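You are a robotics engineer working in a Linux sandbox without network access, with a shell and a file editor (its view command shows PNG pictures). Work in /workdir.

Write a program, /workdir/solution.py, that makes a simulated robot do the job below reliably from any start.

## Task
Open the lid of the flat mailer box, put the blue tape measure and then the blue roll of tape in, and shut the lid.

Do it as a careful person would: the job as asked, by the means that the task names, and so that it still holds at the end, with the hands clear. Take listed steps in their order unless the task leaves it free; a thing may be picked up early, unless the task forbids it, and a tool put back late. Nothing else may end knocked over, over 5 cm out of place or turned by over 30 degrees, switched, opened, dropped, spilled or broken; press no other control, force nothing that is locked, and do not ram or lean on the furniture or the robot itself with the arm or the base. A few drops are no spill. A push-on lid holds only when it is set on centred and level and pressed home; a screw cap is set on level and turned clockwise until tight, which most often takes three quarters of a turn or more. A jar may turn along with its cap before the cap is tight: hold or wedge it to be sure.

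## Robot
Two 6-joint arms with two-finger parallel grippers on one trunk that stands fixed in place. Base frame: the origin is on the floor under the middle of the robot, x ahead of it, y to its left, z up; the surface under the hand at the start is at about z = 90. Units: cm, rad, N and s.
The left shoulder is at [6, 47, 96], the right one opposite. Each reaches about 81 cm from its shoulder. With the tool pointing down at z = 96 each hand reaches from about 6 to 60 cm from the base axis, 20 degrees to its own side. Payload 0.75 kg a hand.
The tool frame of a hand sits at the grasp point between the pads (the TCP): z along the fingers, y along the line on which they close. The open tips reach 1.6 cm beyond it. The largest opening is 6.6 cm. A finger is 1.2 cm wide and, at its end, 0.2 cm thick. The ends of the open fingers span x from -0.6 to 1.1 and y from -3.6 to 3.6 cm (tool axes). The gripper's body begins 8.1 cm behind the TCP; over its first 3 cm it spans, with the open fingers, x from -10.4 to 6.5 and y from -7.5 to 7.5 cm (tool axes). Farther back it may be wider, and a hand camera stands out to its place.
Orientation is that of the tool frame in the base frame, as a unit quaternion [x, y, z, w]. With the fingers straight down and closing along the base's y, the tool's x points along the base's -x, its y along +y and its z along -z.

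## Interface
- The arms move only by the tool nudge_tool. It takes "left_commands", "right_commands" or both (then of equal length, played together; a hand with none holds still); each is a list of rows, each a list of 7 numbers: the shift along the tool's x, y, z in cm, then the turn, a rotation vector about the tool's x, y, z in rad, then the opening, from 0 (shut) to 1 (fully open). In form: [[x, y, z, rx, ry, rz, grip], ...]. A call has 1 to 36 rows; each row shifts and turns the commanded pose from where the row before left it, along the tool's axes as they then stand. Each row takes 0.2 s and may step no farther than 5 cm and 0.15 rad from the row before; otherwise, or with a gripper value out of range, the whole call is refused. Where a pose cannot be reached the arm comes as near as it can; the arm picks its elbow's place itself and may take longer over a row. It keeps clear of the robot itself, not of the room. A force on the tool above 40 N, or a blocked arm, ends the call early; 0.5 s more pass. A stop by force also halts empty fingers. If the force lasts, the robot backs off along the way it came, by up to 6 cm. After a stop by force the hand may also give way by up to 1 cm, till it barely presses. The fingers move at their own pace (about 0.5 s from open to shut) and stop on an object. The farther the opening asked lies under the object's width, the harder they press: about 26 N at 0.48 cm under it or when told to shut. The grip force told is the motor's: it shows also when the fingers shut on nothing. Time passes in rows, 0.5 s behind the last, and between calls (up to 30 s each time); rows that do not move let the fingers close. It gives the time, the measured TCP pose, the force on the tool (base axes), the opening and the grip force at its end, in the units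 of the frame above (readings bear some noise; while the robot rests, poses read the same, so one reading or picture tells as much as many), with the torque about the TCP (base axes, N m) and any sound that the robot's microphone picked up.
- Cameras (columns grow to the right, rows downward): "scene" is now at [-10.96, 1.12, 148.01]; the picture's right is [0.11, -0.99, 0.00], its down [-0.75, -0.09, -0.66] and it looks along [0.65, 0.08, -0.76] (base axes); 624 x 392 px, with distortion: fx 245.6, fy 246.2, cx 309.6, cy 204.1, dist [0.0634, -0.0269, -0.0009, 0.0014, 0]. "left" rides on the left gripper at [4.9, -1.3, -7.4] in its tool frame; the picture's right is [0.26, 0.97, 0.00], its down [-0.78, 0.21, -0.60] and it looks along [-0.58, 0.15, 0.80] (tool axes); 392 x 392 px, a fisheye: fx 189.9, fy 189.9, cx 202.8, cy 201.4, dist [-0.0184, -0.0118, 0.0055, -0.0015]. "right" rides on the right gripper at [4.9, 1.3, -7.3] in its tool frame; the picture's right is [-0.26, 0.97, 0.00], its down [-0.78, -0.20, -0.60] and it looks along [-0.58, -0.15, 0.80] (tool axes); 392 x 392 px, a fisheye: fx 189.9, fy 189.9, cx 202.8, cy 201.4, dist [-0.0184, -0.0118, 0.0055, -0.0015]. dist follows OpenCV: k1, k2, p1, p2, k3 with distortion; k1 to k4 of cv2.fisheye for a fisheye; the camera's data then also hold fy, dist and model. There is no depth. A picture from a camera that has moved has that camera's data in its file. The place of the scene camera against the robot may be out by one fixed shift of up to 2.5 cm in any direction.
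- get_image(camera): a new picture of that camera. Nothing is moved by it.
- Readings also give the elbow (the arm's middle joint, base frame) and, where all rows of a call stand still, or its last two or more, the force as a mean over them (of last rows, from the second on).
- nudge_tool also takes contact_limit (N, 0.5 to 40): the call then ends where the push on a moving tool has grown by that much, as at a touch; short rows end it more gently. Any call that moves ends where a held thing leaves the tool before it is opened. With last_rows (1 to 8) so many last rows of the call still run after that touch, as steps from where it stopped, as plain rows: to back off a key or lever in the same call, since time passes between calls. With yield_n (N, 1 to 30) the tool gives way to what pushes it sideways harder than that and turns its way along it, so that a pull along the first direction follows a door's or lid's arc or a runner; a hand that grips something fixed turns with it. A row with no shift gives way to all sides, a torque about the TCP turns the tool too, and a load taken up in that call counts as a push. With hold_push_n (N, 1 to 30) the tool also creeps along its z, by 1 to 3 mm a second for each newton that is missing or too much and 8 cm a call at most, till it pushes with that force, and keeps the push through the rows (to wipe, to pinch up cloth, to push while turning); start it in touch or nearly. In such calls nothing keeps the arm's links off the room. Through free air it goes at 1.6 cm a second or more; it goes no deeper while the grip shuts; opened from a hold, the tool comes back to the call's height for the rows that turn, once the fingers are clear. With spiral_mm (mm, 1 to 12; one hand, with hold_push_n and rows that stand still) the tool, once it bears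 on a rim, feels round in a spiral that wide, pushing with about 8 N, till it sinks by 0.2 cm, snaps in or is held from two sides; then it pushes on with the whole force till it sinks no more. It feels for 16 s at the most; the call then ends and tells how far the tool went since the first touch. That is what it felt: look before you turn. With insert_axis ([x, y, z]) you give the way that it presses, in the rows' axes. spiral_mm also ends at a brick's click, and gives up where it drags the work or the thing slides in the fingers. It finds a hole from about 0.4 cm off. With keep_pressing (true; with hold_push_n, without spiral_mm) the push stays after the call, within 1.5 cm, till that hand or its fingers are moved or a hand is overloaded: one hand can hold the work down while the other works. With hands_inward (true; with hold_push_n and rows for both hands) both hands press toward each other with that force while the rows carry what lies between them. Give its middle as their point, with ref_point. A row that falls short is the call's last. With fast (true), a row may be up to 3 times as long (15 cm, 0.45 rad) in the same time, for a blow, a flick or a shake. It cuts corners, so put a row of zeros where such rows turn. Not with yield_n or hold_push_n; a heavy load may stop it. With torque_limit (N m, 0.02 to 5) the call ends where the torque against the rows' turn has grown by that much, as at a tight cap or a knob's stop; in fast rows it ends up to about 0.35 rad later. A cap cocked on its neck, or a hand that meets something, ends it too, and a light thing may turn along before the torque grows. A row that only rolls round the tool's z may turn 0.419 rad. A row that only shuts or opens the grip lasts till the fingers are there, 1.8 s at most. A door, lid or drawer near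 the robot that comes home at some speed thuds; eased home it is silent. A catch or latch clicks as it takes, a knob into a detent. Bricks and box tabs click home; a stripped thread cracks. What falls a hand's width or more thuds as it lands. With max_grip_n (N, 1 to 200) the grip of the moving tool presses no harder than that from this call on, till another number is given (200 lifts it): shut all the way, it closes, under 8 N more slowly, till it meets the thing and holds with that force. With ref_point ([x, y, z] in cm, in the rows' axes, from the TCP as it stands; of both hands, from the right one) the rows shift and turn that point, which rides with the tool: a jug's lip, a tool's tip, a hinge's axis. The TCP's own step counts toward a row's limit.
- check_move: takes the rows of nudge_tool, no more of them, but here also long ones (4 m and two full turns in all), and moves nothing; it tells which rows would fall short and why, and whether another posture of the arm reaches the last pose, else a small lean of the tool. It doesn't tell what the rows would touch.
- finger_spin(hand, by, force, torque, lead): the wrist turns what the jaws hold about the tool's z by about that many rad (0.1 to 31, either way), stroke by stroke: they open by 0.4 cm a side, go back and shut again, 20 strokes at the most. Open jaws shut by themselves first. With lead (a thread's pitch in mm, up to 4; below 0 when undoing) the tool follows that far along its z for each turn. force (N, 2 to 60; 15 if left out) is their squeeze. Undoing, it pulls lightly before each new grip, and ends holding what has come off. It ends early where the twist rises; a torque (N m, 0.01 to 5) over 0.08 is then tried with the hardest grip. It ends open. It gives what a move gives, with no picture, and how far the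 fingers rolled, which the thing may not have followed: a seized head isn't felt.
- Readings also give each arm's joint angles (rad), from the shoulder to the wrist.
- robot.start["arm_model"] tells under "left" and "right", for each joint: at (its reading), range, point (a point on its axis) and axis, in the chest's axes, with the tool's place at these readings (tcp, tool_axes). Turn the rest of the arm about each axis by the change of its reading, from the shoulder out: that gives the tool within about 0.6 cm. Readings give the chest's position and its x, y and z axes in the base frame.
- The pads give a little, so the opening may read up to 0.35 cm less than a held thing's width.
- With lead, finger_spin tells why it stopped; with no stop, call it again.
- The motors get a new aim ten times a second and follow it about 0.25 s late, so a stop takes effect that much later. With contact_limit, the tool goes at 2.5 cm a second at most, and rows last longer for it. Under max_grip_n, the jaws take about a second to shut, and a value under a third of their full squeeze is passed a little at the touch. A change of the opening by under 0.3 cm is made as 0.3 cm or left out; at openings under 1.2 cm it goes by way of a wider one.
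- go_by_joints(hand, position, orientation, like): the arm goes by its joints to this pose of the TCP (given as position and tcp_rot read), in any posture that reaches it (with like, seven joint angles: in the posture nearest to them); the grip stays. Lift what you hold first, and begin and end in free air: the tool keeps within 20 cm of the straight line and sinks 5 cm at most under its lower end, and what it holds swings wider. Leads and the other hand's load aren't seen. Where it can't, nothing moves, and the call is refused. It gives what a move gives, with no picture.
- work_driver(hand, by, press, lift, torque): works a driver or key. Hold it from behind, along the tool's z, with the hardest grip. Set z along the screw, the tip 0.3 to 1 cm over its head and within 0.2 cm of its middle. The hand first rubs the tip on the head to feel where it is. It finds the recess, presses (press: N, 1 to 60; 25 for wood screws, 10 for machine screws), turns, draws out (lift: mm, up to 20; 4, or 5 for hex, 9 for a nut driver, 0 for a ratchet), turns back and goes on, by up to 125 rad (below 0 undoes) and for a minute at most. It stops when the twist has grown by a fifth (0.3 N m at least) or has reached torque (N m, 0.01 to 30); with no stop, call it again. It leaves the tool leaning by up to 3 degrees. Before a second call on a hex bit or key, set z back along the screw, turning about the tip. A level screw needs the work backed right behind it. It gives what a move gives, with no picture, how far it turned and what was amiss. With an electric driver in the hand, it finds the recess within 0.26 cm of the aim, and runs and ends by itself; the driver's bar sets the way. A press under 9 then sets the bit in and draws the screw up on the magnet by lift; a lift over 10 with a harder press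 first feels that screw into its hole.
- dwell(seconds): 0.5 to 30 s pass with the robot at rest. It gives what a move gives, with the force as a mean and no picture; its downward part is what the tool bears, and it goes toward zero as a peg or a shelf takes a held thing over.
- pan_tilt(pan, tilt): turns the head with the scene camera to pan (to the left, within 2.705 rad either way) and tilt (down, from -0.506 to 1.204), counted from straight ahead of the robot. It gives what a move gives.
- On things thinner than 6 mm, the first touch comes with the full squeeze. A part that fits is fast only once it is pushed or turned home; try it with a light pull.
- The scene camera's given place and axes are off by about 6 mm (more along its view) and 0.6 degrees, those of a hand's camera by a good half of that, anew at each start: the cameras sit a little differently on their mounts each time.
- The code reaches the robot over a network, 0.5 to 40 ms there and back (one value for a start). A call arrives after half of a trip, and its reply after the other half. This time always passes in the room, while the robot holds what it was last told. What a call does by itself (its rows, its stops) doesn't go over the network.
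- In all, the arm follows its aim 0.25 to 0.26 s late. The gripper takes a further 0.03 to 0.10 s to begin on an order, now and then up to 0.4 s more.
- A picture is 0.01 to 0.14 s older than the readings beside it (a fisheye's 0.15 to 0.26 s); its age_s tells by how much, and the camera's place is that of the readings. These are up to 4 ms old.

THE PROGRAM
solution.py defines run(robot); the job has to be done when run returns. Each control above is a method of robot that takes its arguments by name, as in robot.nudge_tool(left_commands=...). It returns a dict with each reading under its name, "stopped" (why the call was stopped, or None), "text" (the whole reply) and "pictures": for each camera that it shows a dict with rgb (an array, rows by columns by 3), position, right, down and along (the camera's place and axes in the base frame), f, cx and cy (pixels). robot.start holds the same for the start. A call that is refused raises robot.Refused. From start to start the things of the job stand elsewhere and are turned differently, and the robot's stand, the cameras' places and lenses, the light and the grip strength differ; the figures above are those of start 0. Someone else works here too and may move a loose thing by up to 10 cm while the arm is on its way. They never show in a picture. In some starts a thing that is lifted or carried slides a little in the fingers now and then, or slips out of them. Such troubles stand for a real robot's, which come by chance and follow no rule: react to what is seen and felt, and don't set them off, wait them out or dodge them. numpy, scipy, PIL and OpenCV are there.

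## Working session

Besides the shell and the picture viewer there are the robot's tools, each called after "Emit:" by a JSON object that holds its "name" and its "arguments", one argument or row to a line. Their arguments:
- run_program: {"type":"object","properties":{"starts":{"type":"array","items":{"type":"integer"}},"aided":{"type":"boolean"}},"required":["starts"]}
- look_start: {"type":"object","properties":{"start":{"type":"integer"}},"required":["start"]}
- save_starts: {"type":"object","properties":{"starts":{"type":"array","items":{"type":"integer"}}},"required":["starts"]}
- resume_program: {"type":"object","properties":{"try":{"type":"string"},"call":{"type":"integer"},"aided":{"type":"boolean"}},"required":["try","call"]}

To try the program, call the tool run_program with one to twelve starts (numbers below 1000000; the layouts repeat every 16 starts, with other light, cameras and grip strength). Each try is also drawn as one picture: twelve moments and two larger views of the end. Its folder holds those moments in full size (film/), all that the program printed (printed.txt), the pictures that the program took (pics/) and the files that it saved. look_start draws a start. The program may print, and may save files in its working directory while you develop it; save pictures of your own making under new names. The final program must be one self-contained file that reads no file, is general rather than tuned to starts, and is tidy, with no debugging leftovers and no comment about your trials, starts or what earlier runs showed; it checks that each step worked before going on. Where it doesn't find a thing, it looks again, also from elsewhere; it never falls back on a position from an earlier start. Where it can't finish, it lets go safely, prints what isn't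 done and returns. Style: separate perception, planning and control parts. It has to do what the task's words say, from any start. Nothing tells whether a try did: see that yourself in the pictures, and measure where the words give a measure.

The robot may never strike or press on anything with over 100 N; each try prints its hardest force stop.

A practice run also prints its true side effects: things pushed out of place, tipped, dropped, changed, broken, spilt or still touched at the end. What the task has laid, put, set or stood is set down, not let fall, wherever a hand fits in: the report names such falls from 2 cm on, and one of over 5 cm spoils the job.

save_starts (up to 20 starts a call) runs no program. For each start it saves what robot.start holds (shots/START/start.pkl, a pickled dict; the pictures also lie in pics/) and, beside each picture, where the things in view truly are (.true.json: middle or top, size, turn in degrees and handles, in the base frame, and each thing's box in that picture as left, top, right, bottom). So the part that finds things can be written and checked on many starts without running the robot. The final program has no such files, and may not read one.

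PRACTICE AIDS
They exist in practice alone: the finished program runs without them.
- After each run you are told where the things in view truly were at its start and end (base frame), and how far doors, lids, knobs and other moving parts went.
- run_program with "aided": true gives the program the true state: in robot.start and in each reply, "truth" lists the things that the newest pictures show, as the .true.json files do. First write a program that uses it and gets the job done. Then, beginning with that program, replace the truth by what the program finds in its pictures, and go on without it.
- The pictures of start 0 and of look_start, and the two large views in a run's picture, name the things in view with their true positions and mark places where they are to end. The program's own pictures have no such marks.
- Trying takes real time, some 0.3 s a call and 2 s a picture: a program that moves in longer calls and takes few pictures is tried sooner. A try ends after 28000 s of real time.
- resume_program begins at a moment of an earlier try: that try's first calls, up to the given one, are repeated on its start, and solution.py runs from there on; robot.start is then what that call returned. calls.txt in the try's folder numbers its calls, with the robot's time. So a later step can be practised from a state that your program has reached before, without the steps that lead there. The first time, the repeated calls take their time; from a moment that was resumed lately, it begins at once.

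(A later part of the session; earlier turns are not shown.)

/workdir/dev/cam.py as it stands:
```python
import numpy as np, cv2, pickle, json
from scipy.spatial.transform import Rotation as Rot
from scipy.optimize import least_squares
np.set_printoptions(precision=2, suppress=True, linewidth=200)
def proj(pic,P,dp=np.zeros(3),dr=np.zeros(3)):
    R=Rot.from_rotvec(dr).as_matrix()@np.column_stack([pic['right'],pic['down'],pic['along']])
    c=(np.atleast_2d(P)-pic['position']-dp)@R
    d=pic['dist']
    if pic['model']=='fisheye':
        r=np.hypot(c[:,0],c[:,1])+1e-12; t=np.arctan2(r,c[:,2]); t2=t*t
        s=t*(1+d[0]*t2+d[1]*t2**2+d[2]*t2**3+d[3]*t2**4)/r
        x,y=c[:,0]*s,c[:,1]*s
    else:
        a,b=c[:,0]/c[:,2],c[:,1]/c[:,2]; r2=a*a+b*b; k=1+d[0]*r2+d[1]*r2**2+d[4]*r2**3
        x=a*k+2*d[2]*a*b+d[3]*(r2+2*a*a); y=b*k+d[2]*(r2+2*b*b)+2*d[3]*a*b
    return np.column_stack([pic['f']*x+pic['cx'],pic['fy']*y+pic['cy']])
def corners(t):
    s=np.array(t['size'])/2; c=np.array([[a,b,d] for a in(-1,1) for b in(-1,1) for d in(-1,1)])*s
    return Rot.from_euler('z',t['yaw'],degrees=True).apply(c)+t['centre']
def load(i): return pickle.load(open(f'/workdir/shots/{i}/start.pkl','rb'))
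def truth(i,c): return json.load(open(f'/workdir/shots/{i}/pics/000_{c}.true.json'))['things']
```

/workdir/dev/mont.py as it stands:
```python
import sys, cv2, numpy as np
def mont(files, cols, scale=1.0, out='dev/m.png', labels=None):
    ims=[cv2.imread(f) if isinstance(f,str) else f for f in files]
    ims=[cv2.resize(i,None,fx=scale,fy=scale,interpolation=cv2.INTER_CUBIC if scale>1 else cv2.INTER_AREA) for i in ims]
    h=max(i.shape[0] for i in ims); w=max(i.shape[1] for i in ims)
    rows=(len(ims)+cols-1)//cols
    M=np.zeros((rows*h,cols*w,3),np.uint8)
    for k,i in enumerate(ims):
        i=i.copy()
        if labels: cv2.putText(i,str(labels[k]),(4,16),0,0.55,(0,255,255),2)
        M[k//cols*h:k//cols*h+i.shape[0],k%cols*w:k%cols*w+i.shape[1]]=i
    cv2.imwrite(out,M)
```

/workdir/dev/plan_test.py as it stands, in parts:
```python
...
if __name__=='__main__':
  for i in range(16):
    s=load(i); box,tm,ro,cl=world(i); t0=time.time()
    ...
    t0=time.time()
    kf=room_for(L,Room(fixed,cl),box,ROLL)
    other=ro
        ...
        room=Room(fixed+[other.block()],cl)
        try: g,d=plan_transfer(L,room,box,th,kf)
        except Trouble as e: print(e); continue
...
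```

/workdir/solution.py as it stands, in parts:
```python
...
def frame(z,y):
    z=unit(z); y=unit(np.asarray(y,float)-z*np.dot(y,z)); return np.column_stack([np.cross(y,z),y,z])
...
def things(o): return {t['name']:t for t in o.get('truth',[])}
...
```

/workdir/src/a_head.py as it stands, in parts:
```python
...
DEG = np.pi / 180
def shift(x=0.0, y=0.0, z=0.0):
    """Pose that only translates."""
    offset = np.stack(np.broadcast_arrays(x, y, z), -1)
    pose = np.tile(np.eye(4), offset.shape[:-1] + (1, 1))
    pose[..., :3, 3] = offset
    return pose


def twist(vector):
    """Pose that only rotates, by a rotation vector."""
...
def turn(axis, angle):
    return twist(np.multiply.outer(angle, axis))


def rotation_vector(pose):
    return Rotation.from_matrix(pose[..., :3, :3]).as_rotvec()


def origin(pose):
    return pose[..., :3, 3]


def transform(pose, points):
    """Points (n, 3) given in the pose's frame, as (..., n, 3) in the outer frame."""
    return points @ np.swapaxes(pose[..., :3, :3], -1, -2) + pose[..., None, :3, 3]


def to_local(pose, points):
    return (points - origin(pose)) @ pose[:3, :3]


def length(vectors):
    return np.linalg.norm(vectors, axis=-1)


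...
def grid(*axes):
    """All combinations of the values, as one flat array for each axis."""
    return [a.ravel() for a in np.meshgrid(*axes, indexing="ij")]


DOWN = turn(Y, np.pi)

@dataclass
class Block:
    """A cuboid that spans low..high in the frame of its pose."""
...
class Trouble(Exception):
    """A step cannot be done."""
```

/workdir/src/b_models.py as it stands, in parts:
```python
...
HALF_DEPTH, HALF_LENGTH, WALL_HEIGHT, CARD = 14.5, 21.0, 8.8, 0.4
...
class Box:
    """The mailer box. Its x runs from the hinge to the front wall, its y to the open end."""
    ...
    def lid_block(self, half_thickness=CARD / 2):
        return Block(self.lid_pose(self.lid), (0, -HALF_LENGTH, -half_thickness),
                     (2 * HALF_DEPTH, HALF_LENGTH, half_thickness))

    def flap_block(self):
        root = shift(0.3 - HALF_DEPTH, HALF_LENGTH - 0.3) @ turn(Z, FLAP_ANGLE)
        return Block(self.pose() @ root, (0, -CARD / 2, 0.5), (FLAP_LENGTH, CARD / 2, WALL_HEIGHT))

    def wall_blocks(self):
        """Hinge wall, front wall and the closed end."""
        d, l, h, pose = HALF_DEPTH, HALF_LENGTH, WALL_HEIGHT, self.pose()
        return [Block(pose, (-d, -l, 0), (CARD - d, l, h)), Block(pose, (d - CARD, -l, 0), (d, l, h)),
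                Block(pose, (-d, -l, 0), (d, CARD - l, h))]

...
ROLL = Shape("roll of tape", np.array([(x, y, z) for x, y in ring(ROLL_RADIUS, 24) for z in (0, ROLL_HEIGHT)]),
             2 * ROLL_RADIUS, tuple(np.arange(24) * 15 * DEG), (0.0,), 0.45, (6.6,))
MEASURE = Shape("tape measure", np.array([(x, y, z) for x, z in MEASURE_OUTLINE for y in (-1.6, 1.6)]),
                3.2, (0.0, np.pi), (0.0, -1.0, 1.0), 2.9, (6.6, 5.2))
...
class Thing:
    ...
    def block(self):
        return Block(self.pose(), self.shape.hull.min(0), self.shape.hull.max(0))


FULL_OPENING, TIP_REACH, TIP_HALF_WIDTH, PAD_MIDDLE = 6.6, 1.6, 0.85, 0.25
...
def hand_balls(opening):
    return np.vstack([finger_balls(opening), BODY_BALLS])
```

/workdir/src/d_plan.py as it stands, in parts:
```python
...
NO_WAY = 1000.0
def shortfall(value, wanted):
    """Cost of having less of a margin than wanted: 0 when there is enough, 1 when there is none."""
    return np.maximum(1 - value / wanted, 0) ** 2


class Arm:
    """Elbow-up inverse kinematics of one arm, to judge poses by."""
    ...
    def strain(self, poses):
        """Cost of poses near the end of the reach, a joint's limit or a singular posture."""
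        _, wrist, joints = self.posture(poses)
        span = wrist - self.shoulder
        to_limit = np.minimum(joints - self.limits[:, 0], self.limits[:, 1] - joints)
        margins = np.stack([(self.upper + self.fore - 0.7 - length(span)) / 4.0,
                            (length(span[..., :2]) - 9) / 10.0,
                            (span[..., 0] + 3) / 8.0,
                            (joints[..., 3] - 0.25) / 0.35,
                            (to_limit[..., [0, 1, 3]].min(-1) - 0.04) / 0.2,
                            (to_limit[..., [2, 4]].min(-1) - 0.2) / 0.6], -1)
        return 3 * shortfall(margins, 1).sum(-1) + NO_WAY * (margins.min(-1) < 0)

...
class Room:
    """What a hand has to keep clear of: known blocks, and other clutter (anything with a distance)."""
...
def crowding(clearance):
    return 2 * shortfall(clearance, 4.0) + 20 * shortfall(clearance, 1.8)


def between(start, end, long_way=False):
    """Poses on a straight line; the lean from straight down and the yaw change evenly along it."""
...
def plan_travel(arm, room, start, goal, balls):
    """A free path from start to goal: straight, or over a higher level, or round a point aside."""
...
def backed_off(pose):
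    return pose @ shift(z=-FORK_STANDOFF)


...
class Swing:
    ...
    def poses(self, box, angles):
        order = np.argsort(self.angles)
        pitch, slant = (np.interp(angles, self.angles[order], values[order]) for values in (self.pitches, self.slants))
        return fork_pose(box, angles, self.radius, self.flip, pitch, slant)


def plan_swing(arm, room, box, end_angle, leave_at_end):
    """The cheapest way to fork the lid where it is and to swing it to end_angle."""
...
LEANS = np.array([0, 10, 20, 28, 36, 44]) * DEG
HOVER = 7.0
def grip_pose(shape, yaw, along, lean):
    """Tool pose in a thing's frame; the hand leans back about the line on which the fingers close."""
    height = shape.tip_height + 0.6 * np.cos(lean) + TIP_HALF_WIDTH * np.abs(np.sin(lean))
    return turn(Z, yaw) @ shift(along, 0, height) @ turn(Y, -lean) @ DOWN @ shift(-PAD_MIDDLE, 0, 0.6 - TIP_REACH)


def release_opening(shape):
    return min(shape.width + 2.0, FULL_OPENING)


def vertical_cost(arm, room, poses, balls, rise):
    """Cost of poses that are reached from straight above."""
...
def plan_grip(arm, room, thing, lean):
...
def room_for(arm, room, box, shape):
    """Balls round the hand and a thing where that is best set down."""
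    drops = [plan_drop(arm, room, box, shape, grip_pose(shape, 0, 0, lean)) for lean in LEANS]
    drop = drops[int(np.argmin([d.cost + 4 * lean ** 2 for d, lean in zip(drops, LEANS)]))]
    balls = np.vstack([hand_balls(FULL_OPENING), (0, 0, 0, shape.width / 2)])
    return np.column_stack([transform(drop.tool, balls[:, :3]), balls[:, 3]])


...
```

```bash
cd /workdir && python3 - <<'E'
s=open('src/d_plan.py').read()
i=s.index('@dataclass\nclass Drop:')
s=s[:i]+'''def drop_options(arm, room, box, shape, in_thing, count):
    """The best poses in the box for a thing that is held so, and their costs."""
    across, along, skew = grid(np.arange(-10, 10.1, 2.0), np.arange(-15, 15.1, 1.5), np.arange(-45, 46, 15) * DEG)
    spots = transform(box.pose(), np.column_stack([across, along, np.full(len(along), CARD)]))
    outward = spots - arm.shoulder
    yaw = np.arctan2(outward[:, 1], outward[:, 0]) + skew - np.arctan2(-in_thing[0, 1], in_thing[1, 1])
    places = shift(*spots.T) @ turn(Z, yaw)
    balls = hand_balls(release_opening(shape))
    cost = (0.3 * skew ** 2 + 4 * shortfall(HALF_LENGTH - along, 12.0) + room.cost(arm, places @ in_thing, balls)
            + crowding(room.distance(transform(places, shape.hull[::2])).min(-1)))
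    best = np.argsort(cost)[:count]
    places, cost = places[best], cost[best]
    return places, cost + vertical_cost(arm, room, shift(z=4.0) @ places @ in_thing, balls, 7.0) / 2


def hindrance(arm, room, box, later_shape):
    """A function that tells how much harder a thing's place in the box makes it to put in a later one."""
    balls = np.vstack([hand_balls(FULL_OPENING), (0, 0, 0, later_shape.width / 2)])
    tools, costs = [], []
    for lean in LEANS:
        in_thing = grip_pose(later_shape, 0, 0, lean)
        places, cost = drop_options(arm, room, box, later_shape, in_thing, 60)
        tools.append(places @ in_thing)
        costs.append(cost + lean_cost(lean))
    costs = np.concatenate(costs)
    best = np.argsort(costs)[:120]
    centres = transform(np.concatenate(tools)[best], balls[:, :3])

    def extra_cost(block):
        return np.min(costs[best] + crowding((block.distance(centres) - balls[:, 3]).min(-1))) - costs.min()

    return extra_cost


def plan_drop(arm, room, box, shape, in_thing, extra_cost=None):
    """The best pose in the box for a thing that is held so, and its cost."""
    places, cost = drop_options(arm, room, box, shape, in_thing, 80)
    if extra_cost:
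        cost += [extra_cost(Block(place, shape.hull.min(0), shape.hull.max(0))) for place in places]
    return places[cost.argmin()], cost.min()


def plan_transfer(arm, room, box, thing, extra_cost):
    """A grip that suits both the place where the thing is and a place in the box."""
    grips = [plan_grip(arm, room, thing, lean) for lean in LEANS]
    costs = [grip.cost + lean_cost(lean) + plan_drop(arm, room, box, thing.shape, grip.in_thing, extra_cost)[1]
             for grip, lean in zip(grips, LEANS)]
    if min(costs) >= NO_WAY:
        raise Trouble(f"the {thing.shape.name} cannot be reached and brought into the box")
    return grips[int(np.argmin(costs))]


'''
s=s.replace('''def release_opening(shape):''','''def lean_cost(lean):
    return 4 * lean ** 2


def release_opening(shape):''')
s=s.replace("(self.upper + self.fore - 0.7 - length(span)) / 4.0","(self.upper + self.fore - 0.6 - length(span)) / 3.0")
open('src/d_plan.py','w').write(s)
t=open('dev/plan_test.py').read()
t=t.replace("kf=room_for(","kf=hindrance(").replace("try: g,d=plan_transfer(L,room,box,th,kf)","try:\n            g=plan_transfer(L,room,box,th,kf); pl,c=plan_drop(L,room,box,th.shape,g.in_thing,kf)\n            class d: cost=c; tool=pl@g.in_thing; thing=Thing(th.shape,pl[0,3],pl[1,3],np.arctan2(pl[1,0],pl[0,0]),pl[2,3])")
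t=t.replace("for i in range(16):","for i in map(int,sys.argv[1:]):")
open('dev/plan_test.py','w').write(t)
E
python3 dev/plan_test.py 0 2 3 4 8 12 13 14 15
cat > src/e_control.py <<'E'
# ======================================================================================
# Control
# ======================================================================================

MAX_ROWS = 36
GRIP_FORCE = 22.0


class Link:
    """The robot together with its latest readings."""

    def __init__(self, robot):
        self.robot = robot
        self.start = robot.start
        self.readings = dict(robot.start)

    def call(self, control, **arguments):
        reply = getattr(self.robot, control)(**arguments)
        self.readings.update(reply)
        return reply

    def tool_pose(self, side):
        pose = shift(*self.readings[f"{side}_position"])
        pose[:3, :3] = Rotation.from_quat(self.readings[f"{side}_tcp_rot"]).as_matrix()
        return pose

    def width(self, side):
        return self.readings[f"{side}_width"]


class Hand:
    """Moves one hand along poses given in the base frame."""

    def __init__(self, link, side):
        self.link, self.side = link, side
        self.arm = Arm(side, link.start)
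        self.home = self.aim = self.pose()
        self.trim = np.zeros(3)
        self.opening = FULL_OPENING

    def pose(self):
        return self.link.tool_pose(self.side)

    def width(self):
        return self.link.width(self.side)

    def play(self, rows, **options):
        commands = [[*map(float, row), self.opening / FULL_OPENING] for row in rows]
        return self.link.call("nudge_tool", **{f"{self.side}_commands": commands}, **options)

    def follow(self, path, step=2.5, **options):
        """Goes through the poses at up to step cm a row. Returns why it was stopped, or None."""
        rows, aims = [], []
        aim = self.aim
        for pose in shift(*self.trim) @ np.reshape(path, (-1, 4, 4)):
            change = np.linalg.inv(aim) @ pose
            spin = rotation_vector(change)
            count = int(max(length(origin(change)) / step, length(spin) / 0.13)) + 1
            for k in range(count):
                move = twist(-spin * k / count)[:3, :3] @ origin(change) / count
                rows.append([*move, *spin / count])
                aim = aim @ shift(*move) @ twist(spin / count)
                aims.append(aim)
        for first in range(0, len(rows), MAX_ROWS):
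            batch = rows[first:first + MAX_ROWS]
            reply = self.play(batch, **options)
            self.aim = aims[first + len(batch) - 1]
            why = reply["stopped"] or ("out of reach" if "out of reach" in reply["text"] else None)
            if why:
                self.aim, self.trim = self.pose(), np.zeros(3)
                return why
        return None

    def move(self, path, **options):
        why = self.follow(path, **options)
        if why:
            raise Trouble(f"the {self.side} hand was stopped: {why}")

    def travel(self, room, goal, load=None):
        """Goes to the goal by a free way; load are the balls round a thing in the hand."""
        balls = hand_balls(self.width())
        if load is not None:
            balls = np.vstack([balls, load])
        path = plan_travel(self.arm, room, shift(*-self.trim) @ self.aim, goal, balls)
        self.trim = np.zeros(3)
        self.move(path)

    def settle(self, goal, tolerance=0.3, weights=(1, 1, 1)):
        """Goes to a goal nearby and takes out what the soft joints leave of the way."""
        self.move(goal, step=1.5)
        for _ in range(3):
            error = (origin(goal) - origin(self.pose())) * weights
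            if length(error) < tolerance:
                break
            self.trim = np.clip(self.trim + 0.8 * error, -2, 2)
            self.move(goal, step=1.5)

    def set_fingers(self, opening, **options):
        self.opening = opening
        return self.play([np.zeros(6)], **options)


E
cat > dev/stub_job.py <<'E'
import pickle
class TC:
    def __init__(s,bl): s.bl=bl
    def distance(s,p): return np.min([b.distance(p) for b in s.bl],0)
class Job:
    def __init__(s,robot):
        s.link=Link(robot); s.hands={h:Hand(s.link,h) for h in('left','right')}; s.T={}; s.shots=[]; s.note(robot.start)
    def note(s,o):
        for t in o.get('truth',[]): s.T[t['name']]=t
        b=s.T['white-lined mailer box']; s.box=Box(*b['centre'][:2],(b['yaw']-90)*DEG,s.T['white-lined mailer box lid']['now']*DEG)
        s.things={sh.name:Thing(sh,*s.T[n]['centre'][:2],s.T[n]['yaw']*DEG,s.T[n]['foot_top_z'][0]) for sh,n in((MEASURE,'tape measure'),(ROLL,'insulating tape roll')) if n in s.T}
    def look(s,cam,tag):
        o=s.link.call('get_image',camera=cam); s.note(o)
        s.shots.append(dict(tag=tag,cam=cam,pic=o['pictures'][cam],readings={k:v for k,v in s.link.readings.items() if k not in('pictures','truth','text','arm_model')},truth=dict(s.T),seen=[t['name'] for t in o['truth']]))
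    def room(s,without=None,lid=True):
        g=s.T['staple gun']; P=shift(*g['centre'][:2],90)@turn(Z,g['yaw']*DEG)
        cl=TC([Block(P,(-9.7,-1.6,0),(9.7,1.6,12)),Block(P,(-8,-1.6,0),(4,1.6,16.5)),Block(shift(),(s.box.x+20,-100,90),(200,100,110))])
        return Room(s.box.wall_blocks()+[s.box.flap_block()]+([s.box.lid_block()] if lid else [])+[t.block() for n,t in s.things.items() if n!=without],cl)
    def state(s,tag):
        print(tag,'t',s.link.readings['clock'],'box %.1f %.1f %.0f lid %.1f flap %s'%(s.box.x,s.box.y,s.box.heading/DEG,s.box.lid/DEG,s.T.get('white-lined mailer box end flap',{}).get('now')),[(s.T[n]['centre'],s.T[n]['yaw'],s.T[n]['tilt']) for n in('tape measure','insulating tape roll')])
    def fork(s,H,end,leave):
        sw=plan_swing(H.arm,s.room(lid=False),s.box,end,leave)
        p0=sw.poses(s.box,s.box.lid)
        H.travel(s.room(),backed_off(p0)); H.settle(backed_off(p0)); s.look(H.side,'prefork'); s.look('scene','prefork')
        p0=sw.poses(s.box,s.box.lid)
        H.settle(p0); s.look(H.side,'fork'); s.state('forked')
        return sw
    def swing(s,H,sw,a,b):
        H.move(sw.poses(s.box,np.linspace(a,b,int(abs(b-a)/(3.5*DEG))+2)[1:]))
        s.look('scene','swung'); s.look(H.side,'swung'); s.state('swung')
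    def run(s):
        s.link.call('pan_tilt',pan=0.0,tilt=0.8); s.look('scene','start'); s.state('start')
        L,R=s.hands['left'],s.hands['right']; near=np.cos(s.box.heading)>0
        ye=s.box.y+21
        for x,y,z,yaw,lean in((36,ye+13,113,-90,0),(42,ye+16,113,0,15)):
            L.travel(s.room(),shift(x,y,z)@turn(Z,yaw*DEG)@turn(Y,-lean*DEG)@DOWN); s.look('left','survey')
        s.look('scene','survey')
        if near:
            R.move(between(R.aim,shift(20,-88,113)@turn(Z,-70*DEG)@DOWN))
        H=L if near else R; end=(150 if near else 116)*DEG
        if not near:
            R.travel(s.room(),shift(s.box.x,s.box.y-21-10,113)@turn(Z,90*DEG)@DOWN); s.look('right','survey')
        sw=s.fork(H,end,near); s.swing(H,sw,0,end)
        if near:
            H.move(backed_off(sw.poses(s.box,end)),step=1.5); s.look(H.side,'left lid')
        for sh in(MEASURE,ROLL):
            s.pack(L,sh)
        L.travel(s.room(),shift(36,ye+13,113)@turn(Z,-90*DEG)@DOWN); s.look('left','packed'); s.look('scene','packed')
        if near: sw=s.fork(H,0,True); end=s.box.lid
        s.swing(H,sw,end,0)
        H.move(backed_off(sw.poses(s.box,0)),step=1.5); s.look(H.side,'left lid')
        H.travel(s.room(),H.home); s.look('scene','end'); s.state('end')
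    def pack(s,H,sh):
        for attempt in range(3):
            s.look('scene','before pick'); s.state('before '+sh.name)
            th=s.things[sh.name]; room=s.room(sh.name)
            extra=hindrance(H.arm,room,s.box,ROLL) if sh is MEASURE else None
            g=plan_transfer(H.arm,room,s.box,th,extra); H.opening=g.opening
            H.travel(s.room(),shift(z=HOVER)@th.pose()@g.in_thing); s.look(H.side,'hover '+sh.name)
            if np.hypot(th.x-s.things[sh.name].x,th.y-s.things[sh.name].y)>1: s.state('MOVED'); continue
            top=sh.hull[:,2].max()-sh.tip_height
            goal=th.pose()@g.in_thing
            H.settle(shift(z=top+1.0)@goal,0.2); s.look(H.side,'near '+sh.name)
            H.settle(goal,0.25); s.look(H.side,'at '+sh.name); print('lean',round(g.lean/DEG),'F',s.link.readings['left_force'],'err',np.round(origin(H.pose())-origin(goal),2),'trim',H.trim.round(2))
            H.set_fingers(0,max_grip_n=GRIP_FORCE); print('width',H.width()); s.look(H.side,'grip '+sh.name); s.state('gripped')
            place,_=plan_drop(H.arm,room,s.box,sh,g.in_thing,extra); tool=place@g.in_thing
            try:
                H.move(shift(z=2.5)@goal,step=1.0); print('width',H.width())
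                load=np.column_stack([to_local(g.in_thing,sh.hull[::2]),np.zeros(len(sh.hull[::2]))])
                H.travel(room,shift(z=2.5)@tool,load); print('width',H.width())
                s.look(H.side,'over '+sh.name); s.state('over')
            except Trouble as e:
                print('TROUBLE',e,H.width()); s.look(H.side,'lost '+sh.name); s.look('scene','lost'); s.state('lost'); H.set_fingers(6.6); H.move(shift(z=6)@H.aim); continue
            H.settle(shift(z=1.5)@tool,0.4); print('F before',s.link.readings['left_force'])
            print('down',H.follow(shift(z=-0.5)@tool,step=0.4,contact_limit=7),np.round(origin(H.pose())-origin(tool),2),s.link.readings['left_force'])
            s.look(H.side,'down '+sh.name); s.state('down')
            H.set_fingers(release_opening(sh)); H.move(shift(z=11)@tool,step=1.5); s.look(H.side,'placed '+sh.name); s.state('placed')
            H.opening=6.6
            return
def run(robot):
    j=Job(robot)
    try: j.run()
    finally: pickle.dump(dict(start=robot.start,shots=j.shots),open('shots.pkl','wb'))
E
cat src/a_head.py src/b_models.py src/d_plan.py src/e_control.py dev/stub_job.py > solution.py
```

```text
0 A swing cost 2.2 r 23.0 flip 0.0 pitch [ 13  -1 -23] slant [0 0 0] clear 2.5 strain 0.3 t 0.9
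     tape lean 28 open 6.6 gcost 0.0 clear 9.5 | drop cost 0.2 clear 4.6 strain 0.0 [-4.  -7.5] t 2.2
     roll lean 10 open 6.6 gcost 0.2 clear 3.0 | drop cost 0.5 clear 2.8 strain 0.0 [  4.  -10.5] t 3.1
2 B swing cost 8.6 r 20.5 flip 3.1 pitch [ 35   6 -30] slant [ 10   0 -10] clear 1.9 strain 0.0 t 1.0
     tape lean 36 open 6.6 gcost 1.1 clear 2.0 | drop cost 1.1 clear 4.8 strain 0.0 [ 6.  10.5] t 1.6
     roll lean 20 open 6.6 gcost 0.0 clear 3.8 | drop cost 0.7 clear 1.9 strain 0.0 [-4.  10.5] t 2.4
3 A swing cost 1.8 r 23.0 flip 0.0 pitch [ 13  -1 -23] slant [0 0 0] clear 2.9 strain 0.0 t 0.8
     tape lean 36 open 6.6 gcost 0.9 clear 4.8 | drop cost 1.7 clear 2.7 strain 0.0 [-4. -9.] t 1.6
     roll lean 20 open 6.6 gcost 0.0 clear 13.8 | drop cost 1.5 clear 2.0 strain 0.0 [  4.  -10.5] t 2.3
4 A swing cost 2.4 r 23.0 flip 0.0 pitch [ 13  -1 -23] slant [0 0 0] clear 1.8 strain 0.1 t 0.7
     tape lean 36 open 6.6 gcost 0.3 clear 10.4 | drop cost 0.8 clear 3.4 strain 0.0 [-4.  -7.5] t 1.3
     roll lean 20 open 6.6 gcost 0.0 clear 7.1 | drop cost 0.9 clear 2.0 strain 0.0 [  4.  -10.5] t 1.9
8 A swing cost 3.4 r 20.5 flip 0.0 pitch [ 13  -1 -30] slant [ 0  0 10] clear 2.2 strain 0.0 t 0.5
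     tape lean 44 open 6.6 gcost 1.4 clear 12.7 | drop cost 21.8 clear 1.3 strain 0.0 [-2. -9.] t 1.0
     roll lean 28 open 6.6 gcost 0.1 clear 11.0 | drop cost 18.5 clear 0.2 strain 0.0 [  6.  -10.5] t 1.6
12 B swing cost 7.1 r 23.0 flip 0.0 pitch [20 -1 -1] slant [20 20 20] clear 2.7 strain 0.8 t 1.0
     tape lean 36 open 5.2 gcost 6.9 clear 1.1 | drop cost 0.4 clear 4.5 strain 0.0 [6. 9.] t 1.8
     roll lean 10 open 6.6 gcost 0.0 clear 5.0 | drop cost 0.8 clear 3.1 strain 0.0 [-4.  13.5] t 2.6
13 B swing cost 7.8 r 18.0 flip 3.1 pitch [ 28  -1 -30] slant [ 10   0 -10] clear 3.2 strain 0.3 t 0.8
     tape lean 28 open 6.6 gcost 0.1 clear 14.0 | drop cost 2.9 clear 1.4 strain 0.0 [-6.  10.5] t 1.5
     roll lean 36 open 6.6 gcost 0.2 clear 3.4 | drop cost 1.1 clear 2.5 strain 0.0 [ 4.  13.5] t 2.2
14 B swing cost 6.2 r 20.5 flip 3.1 pitch [ 28  -1 -30] slant [10  0  0] clear 2.8 strain 0.1 t 0.8
     tape lean 36 open 6.6 gcost 0.9 clear 14.8 | drop cost 31.1 clear -0.0 strain 0.0 [-6.  13.5] t 1.0
     roll lean 44 open 6.6 gcost 0.6 clear 5.2 | drop cost 8.0 clear 0.9 strain 0.0 [ 2. 15.] t 1.4
15 B swing cost 13.4 r 18.0 flip 3.1 pitch [ 35   6 -30] slant [ 10   0 -10] clear 2.0 strain 0.5 t 0.7
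     tape lean 36 open 6.6 gcost 0.9 clear 10.2 | drop cost 3.7 clear 1.6 strain 0.0 [-4.  9.] t 1.2
     roll lean 44 open 6.6 gcost 0.5 clear 3.6 | drop cost 1.3 clear 3.0 strain 0.0 [ 4. 15.] t 1.6
```

Emit:
{"name": "run_program", "arguments": {
  "starts": [1,8],
  "aided": true
}}

```text
start 1: the program ran to its end; ended at 129 s after 83 calls; force stops 0; side effects: none; picture: runs/004_start1/film.png
truly, at the start (base frame, cm): white-lined mailer box lid middle [42.8, -4.5, 99.0], turned to -0.0 degrees (shut 0.0, open 150.0); tape measure middle [33.9, 31.7, 93.3], turned 115.0 degrees; white-lined mailer box middle [42.8, -4.5, 94.4], turned 87.0 degrees; insulating tape roll middle [43.9, 31.7, 90.9], turned -40.0 degrees; staple gun lever middle [54.8, 35.6, 103.2], turned to -0.0 degrees (shut 0.0, open 22.0); cable reel fourth socket flap middle [56.8, 64.4, 106.4], turned to 0.0 degrees (shut 0.0, open 95.0); cable reel first socket flap middle [60.4, 60.3, 109.6], turned to 0.0 degrees (shut 0.0, open 95.0); tape gun middle [42.6, -69.9, 93.3], turned -86.0 degrees; staple gun middle [54.5, 33.6, 96.1], turned -99.0 degrees; tape gun tape roll middle [49.8, -63.8, 92.8], turned to 0.1 degrees (shut 0.0, open 360.0); white-lined mailer box end flap middle [32.4, 19.4, 94.6], turned to 43.0 degrees (shut 0.0, open 120.0); cable reel third socket flap middle [58.8, 62.0, 100.9], turned to -0.0 degrees (shut 0.0, open 95.0); cable reel second socket flap middle [62.5, 58.0, 104.1], turned to -0.0 degrees (shut 0.0, open 95.0); tape gun middle [63.8, -48.6, 93.3], turned -112.0 degrees; staple gun magazine slider middle [52.9, 23.4, 91.6], slid to 0.0 (shut 0.0, open 9.0); cable reel drum middle [65.4, 66.3, 105.2], turned to 0.0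 degrees (shut 0.0, open 360.0)
truly, at the end (base frame, cm): white-lined mailer box lid middle [40.7, -4.0, 99.0], turned to -0.0 degrees (shut 0.0, open 150.0); tape measure middle [34.5, 6.2, 93.7], turned 94.0 degrees; white-lined mailer box middle [40.7, -4.0, 94.4], turned 92.0 degrees; insulating tape roll middle [46.6, 6.3, 91.3], turned -54.0 degrees; staple gun lever middle [54.8, 35.6, 103.2], turned to -0.0 degrees (shut 0.0, open 22.0); marker cap middle [42.8, -86.0, 91.0], turned -84.0 degrees; sachet middle [42.8, -94.5, 90.8]; cable reel fourth socket flap middle [56.8, 64.4, 106.4], turned to 0.0 degrees (shut 0.0, open 95.0); cable reel first socket flap middle [60.4, 60.3, 109.6], turned to 0.0 degrees (shut 0.0, open 95.0); staple gun middle [54.5, 33.6, 96.1], turned -99.0 degrees; tape gun middle [42.6, -69.9, 93.3], turned -86.0 degrees; white-lined mailer box end flap middle [28.2, 18.9, 94.6], turned to 43.0 degrees (shut 0.0, open 120.0); cable reel third socket flap middle [58.8, 62.0, 100.9], turned to -0.0 degrees (shut 0.0, open 95.0); tape gun pressure roller middle [47.0, -75.3, 93.6], turned to -0.0 degrees (shut 0.0, open 360.0); cable reel second socket flap middle [62.5, 58.0, 104.1], turned to -0.0 degrees (shut 0.0, open 95.0); sachet middle [36.4, -111.4, 90.8]
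truly, parts that move: white-lined mailer box lid turns from 0 (shut) to 150 (open) degrees: -0 at the start, -0 to 150 on the way, -0 at the end; staple gun lever turns from 0 (shut) to 22 (open) degrees: -0 at the start, -0 to -0 on the way, -0 at the end; cable reel fourth socket flap turns from 0 (shut) to 95 (open) degrees: 0 at the start, 0 to 0 on the way, 0 at the end; cable reel first socket flap turns from 0 (shut) to 95 (open) degrees: 0 at the start, 0 to 0 on the way, 0 at the end; tape gun tape roll turns from 0 (shut) to 360 (open) degrees: 0.1 at the start, 0.1 to 0.1 on the way, 0.1 at the end; white-lined mailer box end flap turns from 0 (shut) to 120 (open) degrees: 43 at the start, 43 to 43 on the way, 43 at the end; cable reel third socket flap turns from 0 (shut) to 95 (open) degrees: -0 at the start, -0 to -0 on the way, -0 at the end; cable reel second socket flap turns from 0 (shut) to 95 (open) degrees: -0 at the start, -0 to -0 on the way, -0 at the end
start t 1.1 box 42.8 -4.5 -3 lid -0.0 flap 43.0 [([33.9, 31.7, 93.3], 115.0, 1), ([43.9, 31.7, 90.9], -40.0, 0)]
forked t 29.5 box 42.8 -4.5 -3 lid -0.0 flap 43.0 [([33.9, 31.7, 93.3], 115.0, 1), ([43.9, 31.7, 90.9], -40.0, 0)]
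swung t 39.3 box 40.7 -4.0 2 lid 150.0 flap 43.0 [([33.9, 31.7, 93.3], 115.0, 1), ([43.9, 31.7, 90.9], -40.0, 0)]
before tape measure t 40.8 box 40.7 -4.0 2 lid 150.0 flap 43.0 [([33.9, 31.7, 93.3], 115.0, 1), ([43.9, 31.7, 90.9], -40.0, 0)]
lean 0 F [3.0, -1.1, 6.8] err [ 0.07 -0.01 -0.08] trim [-0.15  0.04 -0.54]
width 3.26
gripped t 56.8 box 40.7 -4.0 2 lid 150.0 flap 43.0 [([34.0, 31.7, 93.3], 114.0, 0), ([43.9, 31.7, 90.9], -40.0, 0)]
width 3.26
width 3.26
over t 62.9 box 40.7 -4.0 2 lid 150.0 flap 43.0 [([34.4, 6.4, 96.0], 94.0, 1), ([43.9, 31.7, 90.9], -40.0, 0)]
F before [3.7, -4.0, 4.5]
down stopped in row 5 (left hand): the force on the tool changed by as much as was asked; the commanded pose now lies on the row's line, as far along as the tool got [ 0.12 -0.04 -0.23] [-4.6, 5.6, -3.4]
down t 65.6 box 40.7 -4.0 2 lid 150.0 flap 43.0 [([34.5, 6.2, 93.7], 94.0, 1), ([43.9, 31.7, 90.9], -40.0, 0)]
placed t 68.6 box 40.7 -4.0 2 lid 150.0 flap 43.0 [([34.5, 6.2, 93.7], 94.0, 1), ([43.9, 31.7, 90.9], -40.0, 0)]
before roll of tape t 68.6 box 40.7 -4.0 2 lid 150.0 flap 43.0 [([34.5, 6.2, 93.7], 94.0, 1), ([43.9, 31.7, 90.9], -40.0, 0)]
lean 20 F [1.7, -1.5, 7.4] err [0.1  0.1  0.04] trim [ 0.01  0.12 -1.06]
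width 5.62
gripped t 78.0 box 40.7 -4.0 2 lid 150.0 flap 43.0 [([34.5, 6.2, 93.7], 94.0, 1), ([44.1, 31.8, 91.0], -41.0, 0)]
width 5.22
width 5.22
over t 85.0 box 40.7 -4.0 2 lid 150.0 flap 43.0 [([34.5, 6.2, 93.7], 94.0, 1), ([46.5, 6.4, 94.7], -54.0, 0)]
F before [3.6, -2.5, 6.1]
down None [ 0.07 -0.04 -0.11] [7.1, -4.5, 9.9]
down t 87.9 box 40.7 -4.0 2 lid 150.0 flap 43.0 [([34.5, 6.2, 93.7], 94.0, 1), ([46.6, 6.3, 91.4], -54.0, 0)]
placed t 90.9 box 40.7 -4.0 2 lid 150.0 flap 43.0 [([34.5, 6.2, 93.7], 94.0, 1), ([46.6, 6.3, 91.3], -54.0, 0)]
forked t 107.4 box 40.7 -4.0 2 lid 150.0 flap 43.0 [([34.5, 6.2, 93.7], 94.0, 1), ([46.6, 6.3, 91.3], -54.0, 0)]
swung t 117.0 box 40.7 -4.0 2 lid -0.0 flap 43.0 [([34.5, 6.2, 93.7], 94.0, 1), ([46.6, 6.3, 91.3], -54.0, 0)]
end t 129.3 box 40.7 -4.0 2 lid -0.0 flap 43.0 [([34.5, 6.2, 93.7], 94.0, 1), ([46.6, 6.3, 91.3], -54.0, 0)]

start 8: the program ran to its end; ended at 103 s after 75 calls; force stops 0; side effects: none; picture: runs/004_start8/film.png
truly, at the start (base frame, cm): white-lined mailer box lid middle [44.0, -18.3, 99.0], turned to -0.0 degrees (shut 0.0, open 150.0); tape measure middle [39.1, 36.6, 93.3], turned -33.0 degrees; white-lined mailer box middle [44.0, -18.3, 94.4], turned -90.0 degrees; insulating tape roll middle [32.6, 18.1, 90.9], turned 61.0 degrees; white-lined mailer box end flap middle [55.6, -41.5, 94.6], turned to 43.0 degrees (shut 0.0, open 120.0); cable reel fourth socket flap middle [61.8, 54.4, 106.4], turned to 0.0 degrees (shut 0.0, open 95.0); cable reel first socket flap middle [65.4, 50.3, 109.6], turned to 0.0 degrees (shut 0.0, open 95.0); cable reel third socket flap middle [63.8, 52.0, 100.9], turned to -0.0 degrees (shut 0.0, open 95.0); staple gun lever middle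 [59.8, 25.6, 103.2], turned to -0.0 degrees (shut 0.0, open 22.0); cable reel second socket flap middle [67.5, 48.0, 104.1], turned to -0.0 degrees (shut 0.0, open 95.0); order box long front flap middle [65.4, -30.0, 104.6], turned to 108.0 degrees (shut 0.0, open 190.0); staple gun middle [59.5, 23.6, 96.1], turned -99.0 degrees; cable reel drum middle [70.4, 56.3, 105.2], turned to 0.0 degrees (shut 0.0, open 360.0); tape gun middle [47.6, -79.9, 93.3], turned -86.0 degrees; tape gun tape roll middle [54.8, -73.8, 92.8], turned to 0.1 degrees (shut 0.0, open 360.0)
truly, at the end (base frame, cm): white-lined mailer box lid middle [43.9, -18.2, 99.0], turned to -0.0 degrees (shut 0.0, open 150.0); tape measure middle [45.8, -8.3, 93.7], turned -54.0 degrees; white-lined mailer box middle [43.9, -18.2, 94.4], turned -90.0 degrees; insulating tape roll middle [38.1, -7.4, 91.3], turned 33.0 degrees; staple gun lever middle [59.8, 25.6, 103.2], turned to -0.0 degrees (shut 0.0, open 22.0); staple gun magazine slider middle [57.9, 13.4, 91.6], slid to 0.0 (shut 0.0, open 9.0); staple gun middle [59.5, 23.6, 96.1], turned -99.0 degrees; white-lined mailer box end flap middle [55.5, -41.5, 94.6], turned to 43.0 degrees (shut 0.0, open 120.0); order box long front flap middle [65.9, -30.0, 104.7], turned to 101.4 degrees (shut 0.0, open 190.0); tape gun middle [47.6, -79.9, 93.3], turned -86.0 degrees; tape gun tape roll middle [54.8, -73.8, 92.8], turned to 0.1 degrees (shut 0.0, open 360.0); tape gun middle [68.8, -58.6, 93.3], turned -112.0 degrees
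truly, parts that move: white-lined mailer box lid turns from 0 (shut) to 150 (open) degrees: -0 at the start, -0 to 122.5 on the way, -0 at the end; white-lined mailer box end flap turns from 0 (shut) to 120 (open) degrees: 43 at the start, 43 to 43 on the way, 43 at the end; cable reel fourth socket flap turns from 0 (shut) to 95 (open) degrees: 0 at the start, 0 to 0 on the way, 0 at the end; cable reel first socket flap turns from 0 (shut) to 95 (open) degrees: 0 at the start, 0 to 0 on the way, 0 at the end; cable reel third socket flap turns from 0 (shut) to 95 (open) degrees: -0 at the start, -0 to -0 on the way, -0 at the end; staple gun lever turns from 0 (shut) to 22 (open) degrees: -0 at the start, -0 to -0 on the way, -0 at the end; cable reel second socket flap turns from 0 (shut) to 95 (open) degrees: -0 at the start, -0 to -0 on the way, -0 at the end; order box long front flap turns from 0 (shut) to 190 (open) degrees: 108 at the start, 101.4 to 108 on the way, 101.4 at the end
start t 1.2 box 44.0 -18.3 -180 lid -0.0 flap 43.0 [([39.1, 36.6, 93.3], -33.0, 1), ([32.6, 18.1, 90.9], 61.0, 0)]
forked t 25.4 box 44.0 -18.3 -180 lid -0.0 flap 43.0 [([39.1, 36.6, 93.3], -33.0, 1), ([32.6, 18.1, 90.9], 61.0, 0)]
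swung t 32.9 box 44.0 -18.3 -180 lid 115.5 flap 43.0 [([39.1, 36.6, 93.3], -33.0, 1), ([32.6, 18.1, 90.9], 61.0, 0)]
before tape measure t 32.9 box 44.0 -18.3 -180 lid 115.8 flap 43.0 [([39.1, 36.6, 93.3], -33.0, 1), ([32.6, 18.1, 90.9], 61.0, 0)]
lean 44 F [2.1, 1.6, 6.2] err [ 0.01 -0.05  0.2 ] trim [-0.07  0.04 -0.52]
width 3.17
gripped t 42.2 box 44.0 -18.3 -180 lid 120.7 flap 43.0 [([39.2, 36.7, 93.3], -33.0, 0), ([32.6, 18.1, 90.9], 61.0, 0)]
width 3.17
width 3.17
over t 53.0 box 44.0 -18.3 -180 lid 122.3 flap 43.0 [([45.9, -8.3, 94.5], -54.0, 8), ([32.6, 18.1, 90.9], 61.0, 0)]
F before [-18.6, 27.1, -8.0]
down stopped in row 4 (left hand): the force on the tool changed by as much as was asked; the commanded pose now lies on the row's line, as far along as the tool got [-0.03  0.09  1.35] [-9.6, 14.9, -5.8]
down t 57.0 box 43.9 -18.3 -180 lid 122.4 flap 43.0 [([46.0, -8.5, 94.5], -54.0, 8), ([32.6, 18.1, 90.9], 61.0, 0)]
placed t 59.9 box 43.9 -18.3 -180 lid 122.4 flap 43.0 [([45.8, -8.3, 93.7], -54.0, 1), ([32.6, 18.1, 90.9], 61.0, 0)]
before roll of tape t 59.9 box 43.9 -18.3 -180 lid 122.4 flap 43.0 [([45.8, -8.3, 93.7], -54.0, 1), ([32.6, 18.1, 90.9], 61.0, 0)]
lean 28 F [1.1, -2.4, 7.5] err [ 0.08 -0.08 -0.08] trim [-0.09  0.38 -1.2 ]
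width 5.71
gripped t 69.2 box 43.9 -18.3 -180 lid 122.4 flap 43.0 [([45.8, -8.3, 93.7], -54.0, 1), ([33.1, 18.5, 91.0], 64.0, 0)]
width 5.71
width 5.71
over t 76.5 box 43.9 -18.2 -180 lid 122.5 flap 43.0 [([45.8, -8.3, 93.7], -54.0, 1), ([38.2, -7.6, 92.4], 33.0, 3)]
F before [7.3, -11.8, -4.5]
down stopped in row 3 (left hand): the force on the tool changed by as much as was asked; the commanded pose now lies on the row's line, as far along as the tool got [-0.06  0.11  0.93] [-3.0, 6.6, -4.0]
down t 79.6 box 43.9 -18.2 -180 lid 122.5 flap 43.0 [([45.8, -8.3, 93.7], -54.0, 1), ([38.1, -7.4, 92.4], 33.0, 3)]
placed t 82.5 box 43.9 -18.2 -180 lid 122.5 flap 43.0 [([45.8, -8.3, 93.7], -54.0, 1), ([38.1, -7.4, 91.3], 33.0, 0)]
swung t 97.9 box 43.9 -18.2 -180 lid -0.0 flap 43.0 [([45.8, -8.3, 93.7], -54.0, 1), ([38.1, -7.4, 91.3], 33.0, 0)]
end t 103.0 box 43.9 -18.2 -180 lid -0.0 flap 43.0 [([45.8, -8.3, 93.7], -54.0, 1), ([38.1, -7.4, 91.3], 33.0, 0)]
```

View /workdir/runs/004_start1/film.png

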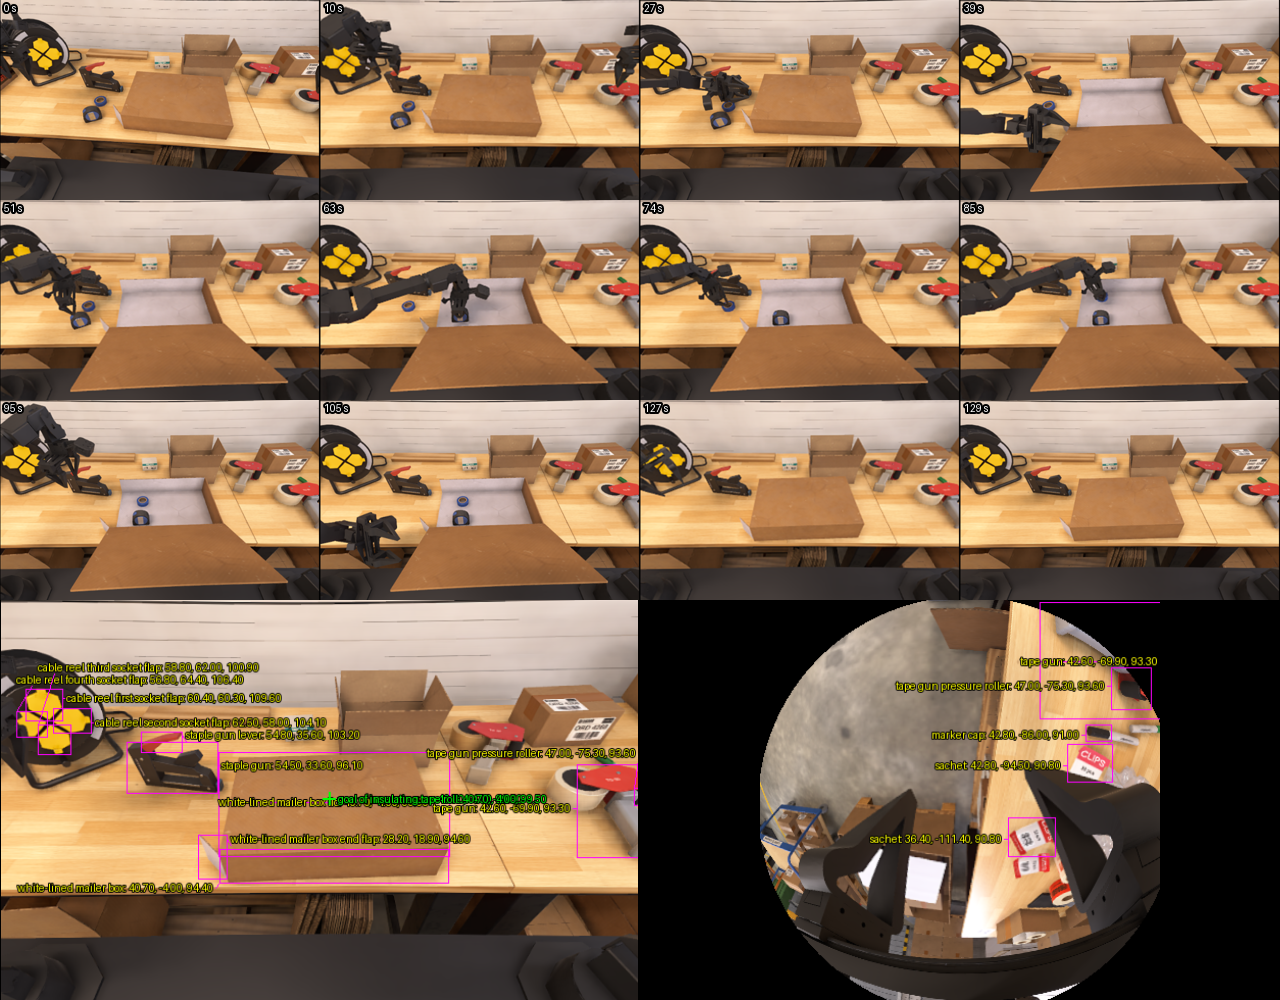

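```bash
cd /workdir; cat > dev/show.py <<'E'
import sys,pickle; sys.path.insert(0,'/workdir/dev')
from mont import *
def show(items,cols=4,scale=1.0,out='/workdir/dev/m0.png'):
    ims=[];lab=[]
    for run,idx in items:
        S=pickle.load(open(f'/workdir/runs/{run}/shots.pkl','rb'))['shots']
        for i in idx:
            im=S[i]['pic']['rgb'][:,:,::-1]
            if S[i]['cam']=='scene': im=im[:,116:508]
            ims.append(im.copy()); lab.append(f"{run[-2:]}:{i} {S[i]['tag']}")
    mont(ims,cols,scale,out,lab)
if __name__=='__main__':
    S=pickle.load(open(f'/workdir/runs/{sys.argv[1]}/shots.pkl','rb'))['shots']
    print([(i,s['cam'][0],s['tag']) for i,s in enumerate(S)])
E
python3 dev/show.py 004_start1; python3 dev/show.py 004_start8; python3 -c "
import sys; sys.path.insert(0,'dev')
from show import *
show([('004_start1',[1,2,4,6,7,8,9,27]),('004_start8',[15,16,23,26])])"
```

```text
[(0, 's', 'start'), (1, 'l', 'survey'), (2, 'l', 'survey'), (3, 's', 'survey'), (4, 'l', 'prefork'), (5, 's', 'prefork'), (6, 'l', 'fork'), (7, 's', 'swung'), (8, 'l', 'swung'), (9, 'l', 'left lid'), (10, 's', 'before pick'), (11, 'l', 'hover tape measure'), (12, 'l', 'near tape measure'), (13, 'l', 'at tape measure'), (14, 'l', 'grip tape measure'), (15, 'l', 'over tape measure'), (16, 'l', 'down tape measure'), (17, 'l', 'placed tape measure'), (18, 's', 'before pick'), (19, 'l', 'hover roll of tape'), (20, 'l', 'near roll of tape'), (21, 'l', 'at roll of tape'), (22, 'l', 'grip roll of tape'), (23, 'l', 'over roll of tape'), (24, 'l', 'down roll of tape'), (25, 'l', 'placed roll of tape'), (26, 'l', 'packed'), (27, 's', 'packed'), (28, 'l', 'prefork'), (29, 's', 'prefork'), (30, 'l', 'fork'), (31, 's', 'swung'), (32, 'l', 'swung'), (33, 'l', 'left lid'), (34, 's', 'end')]
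[(0, 's', 'start'), (1, 'l', 'survey'), (2, 'l', 'survey'), (3, 's', 'survey'), (4, 'r', 'survey'), (5, 'r', 'prefork'), (6, 's', 'prefork'), (7, 'r', 'fork'), (8, 's', 'swung'), (9, 'r', 'swung'), (10, 's', 'before pick'), (11, 'l', 'hover tape measure'), (12, 'l', 'near tape measure'), (13, 'l', 'at tape measure'), (14, 'l', 'grip tape measure'), (15, 'l', 'over tape measure'), (16, 'l', 'down tape measure'), (17, 'l', 'placed tape measure'), (18, 's', 'before pick'), (19, 'l', 'hover roll of tape'), (20, 'l', 'near roll of tape'), (21, 'l', 'at roll of tape'), (22, 'l', 'grip roll of tape'), (23, 'l', 'over roll of tape'), (24, 'l', 'down roll of tape'), (25, 'l', 'placed roll of tape'), (26, 'l', 'packed'), (27, 's', 'packed'), (28, 's', 'swung'), (29, 'r', 'swung'), (30, 'r', 'left lid'), (31, 's', 'end')]
```

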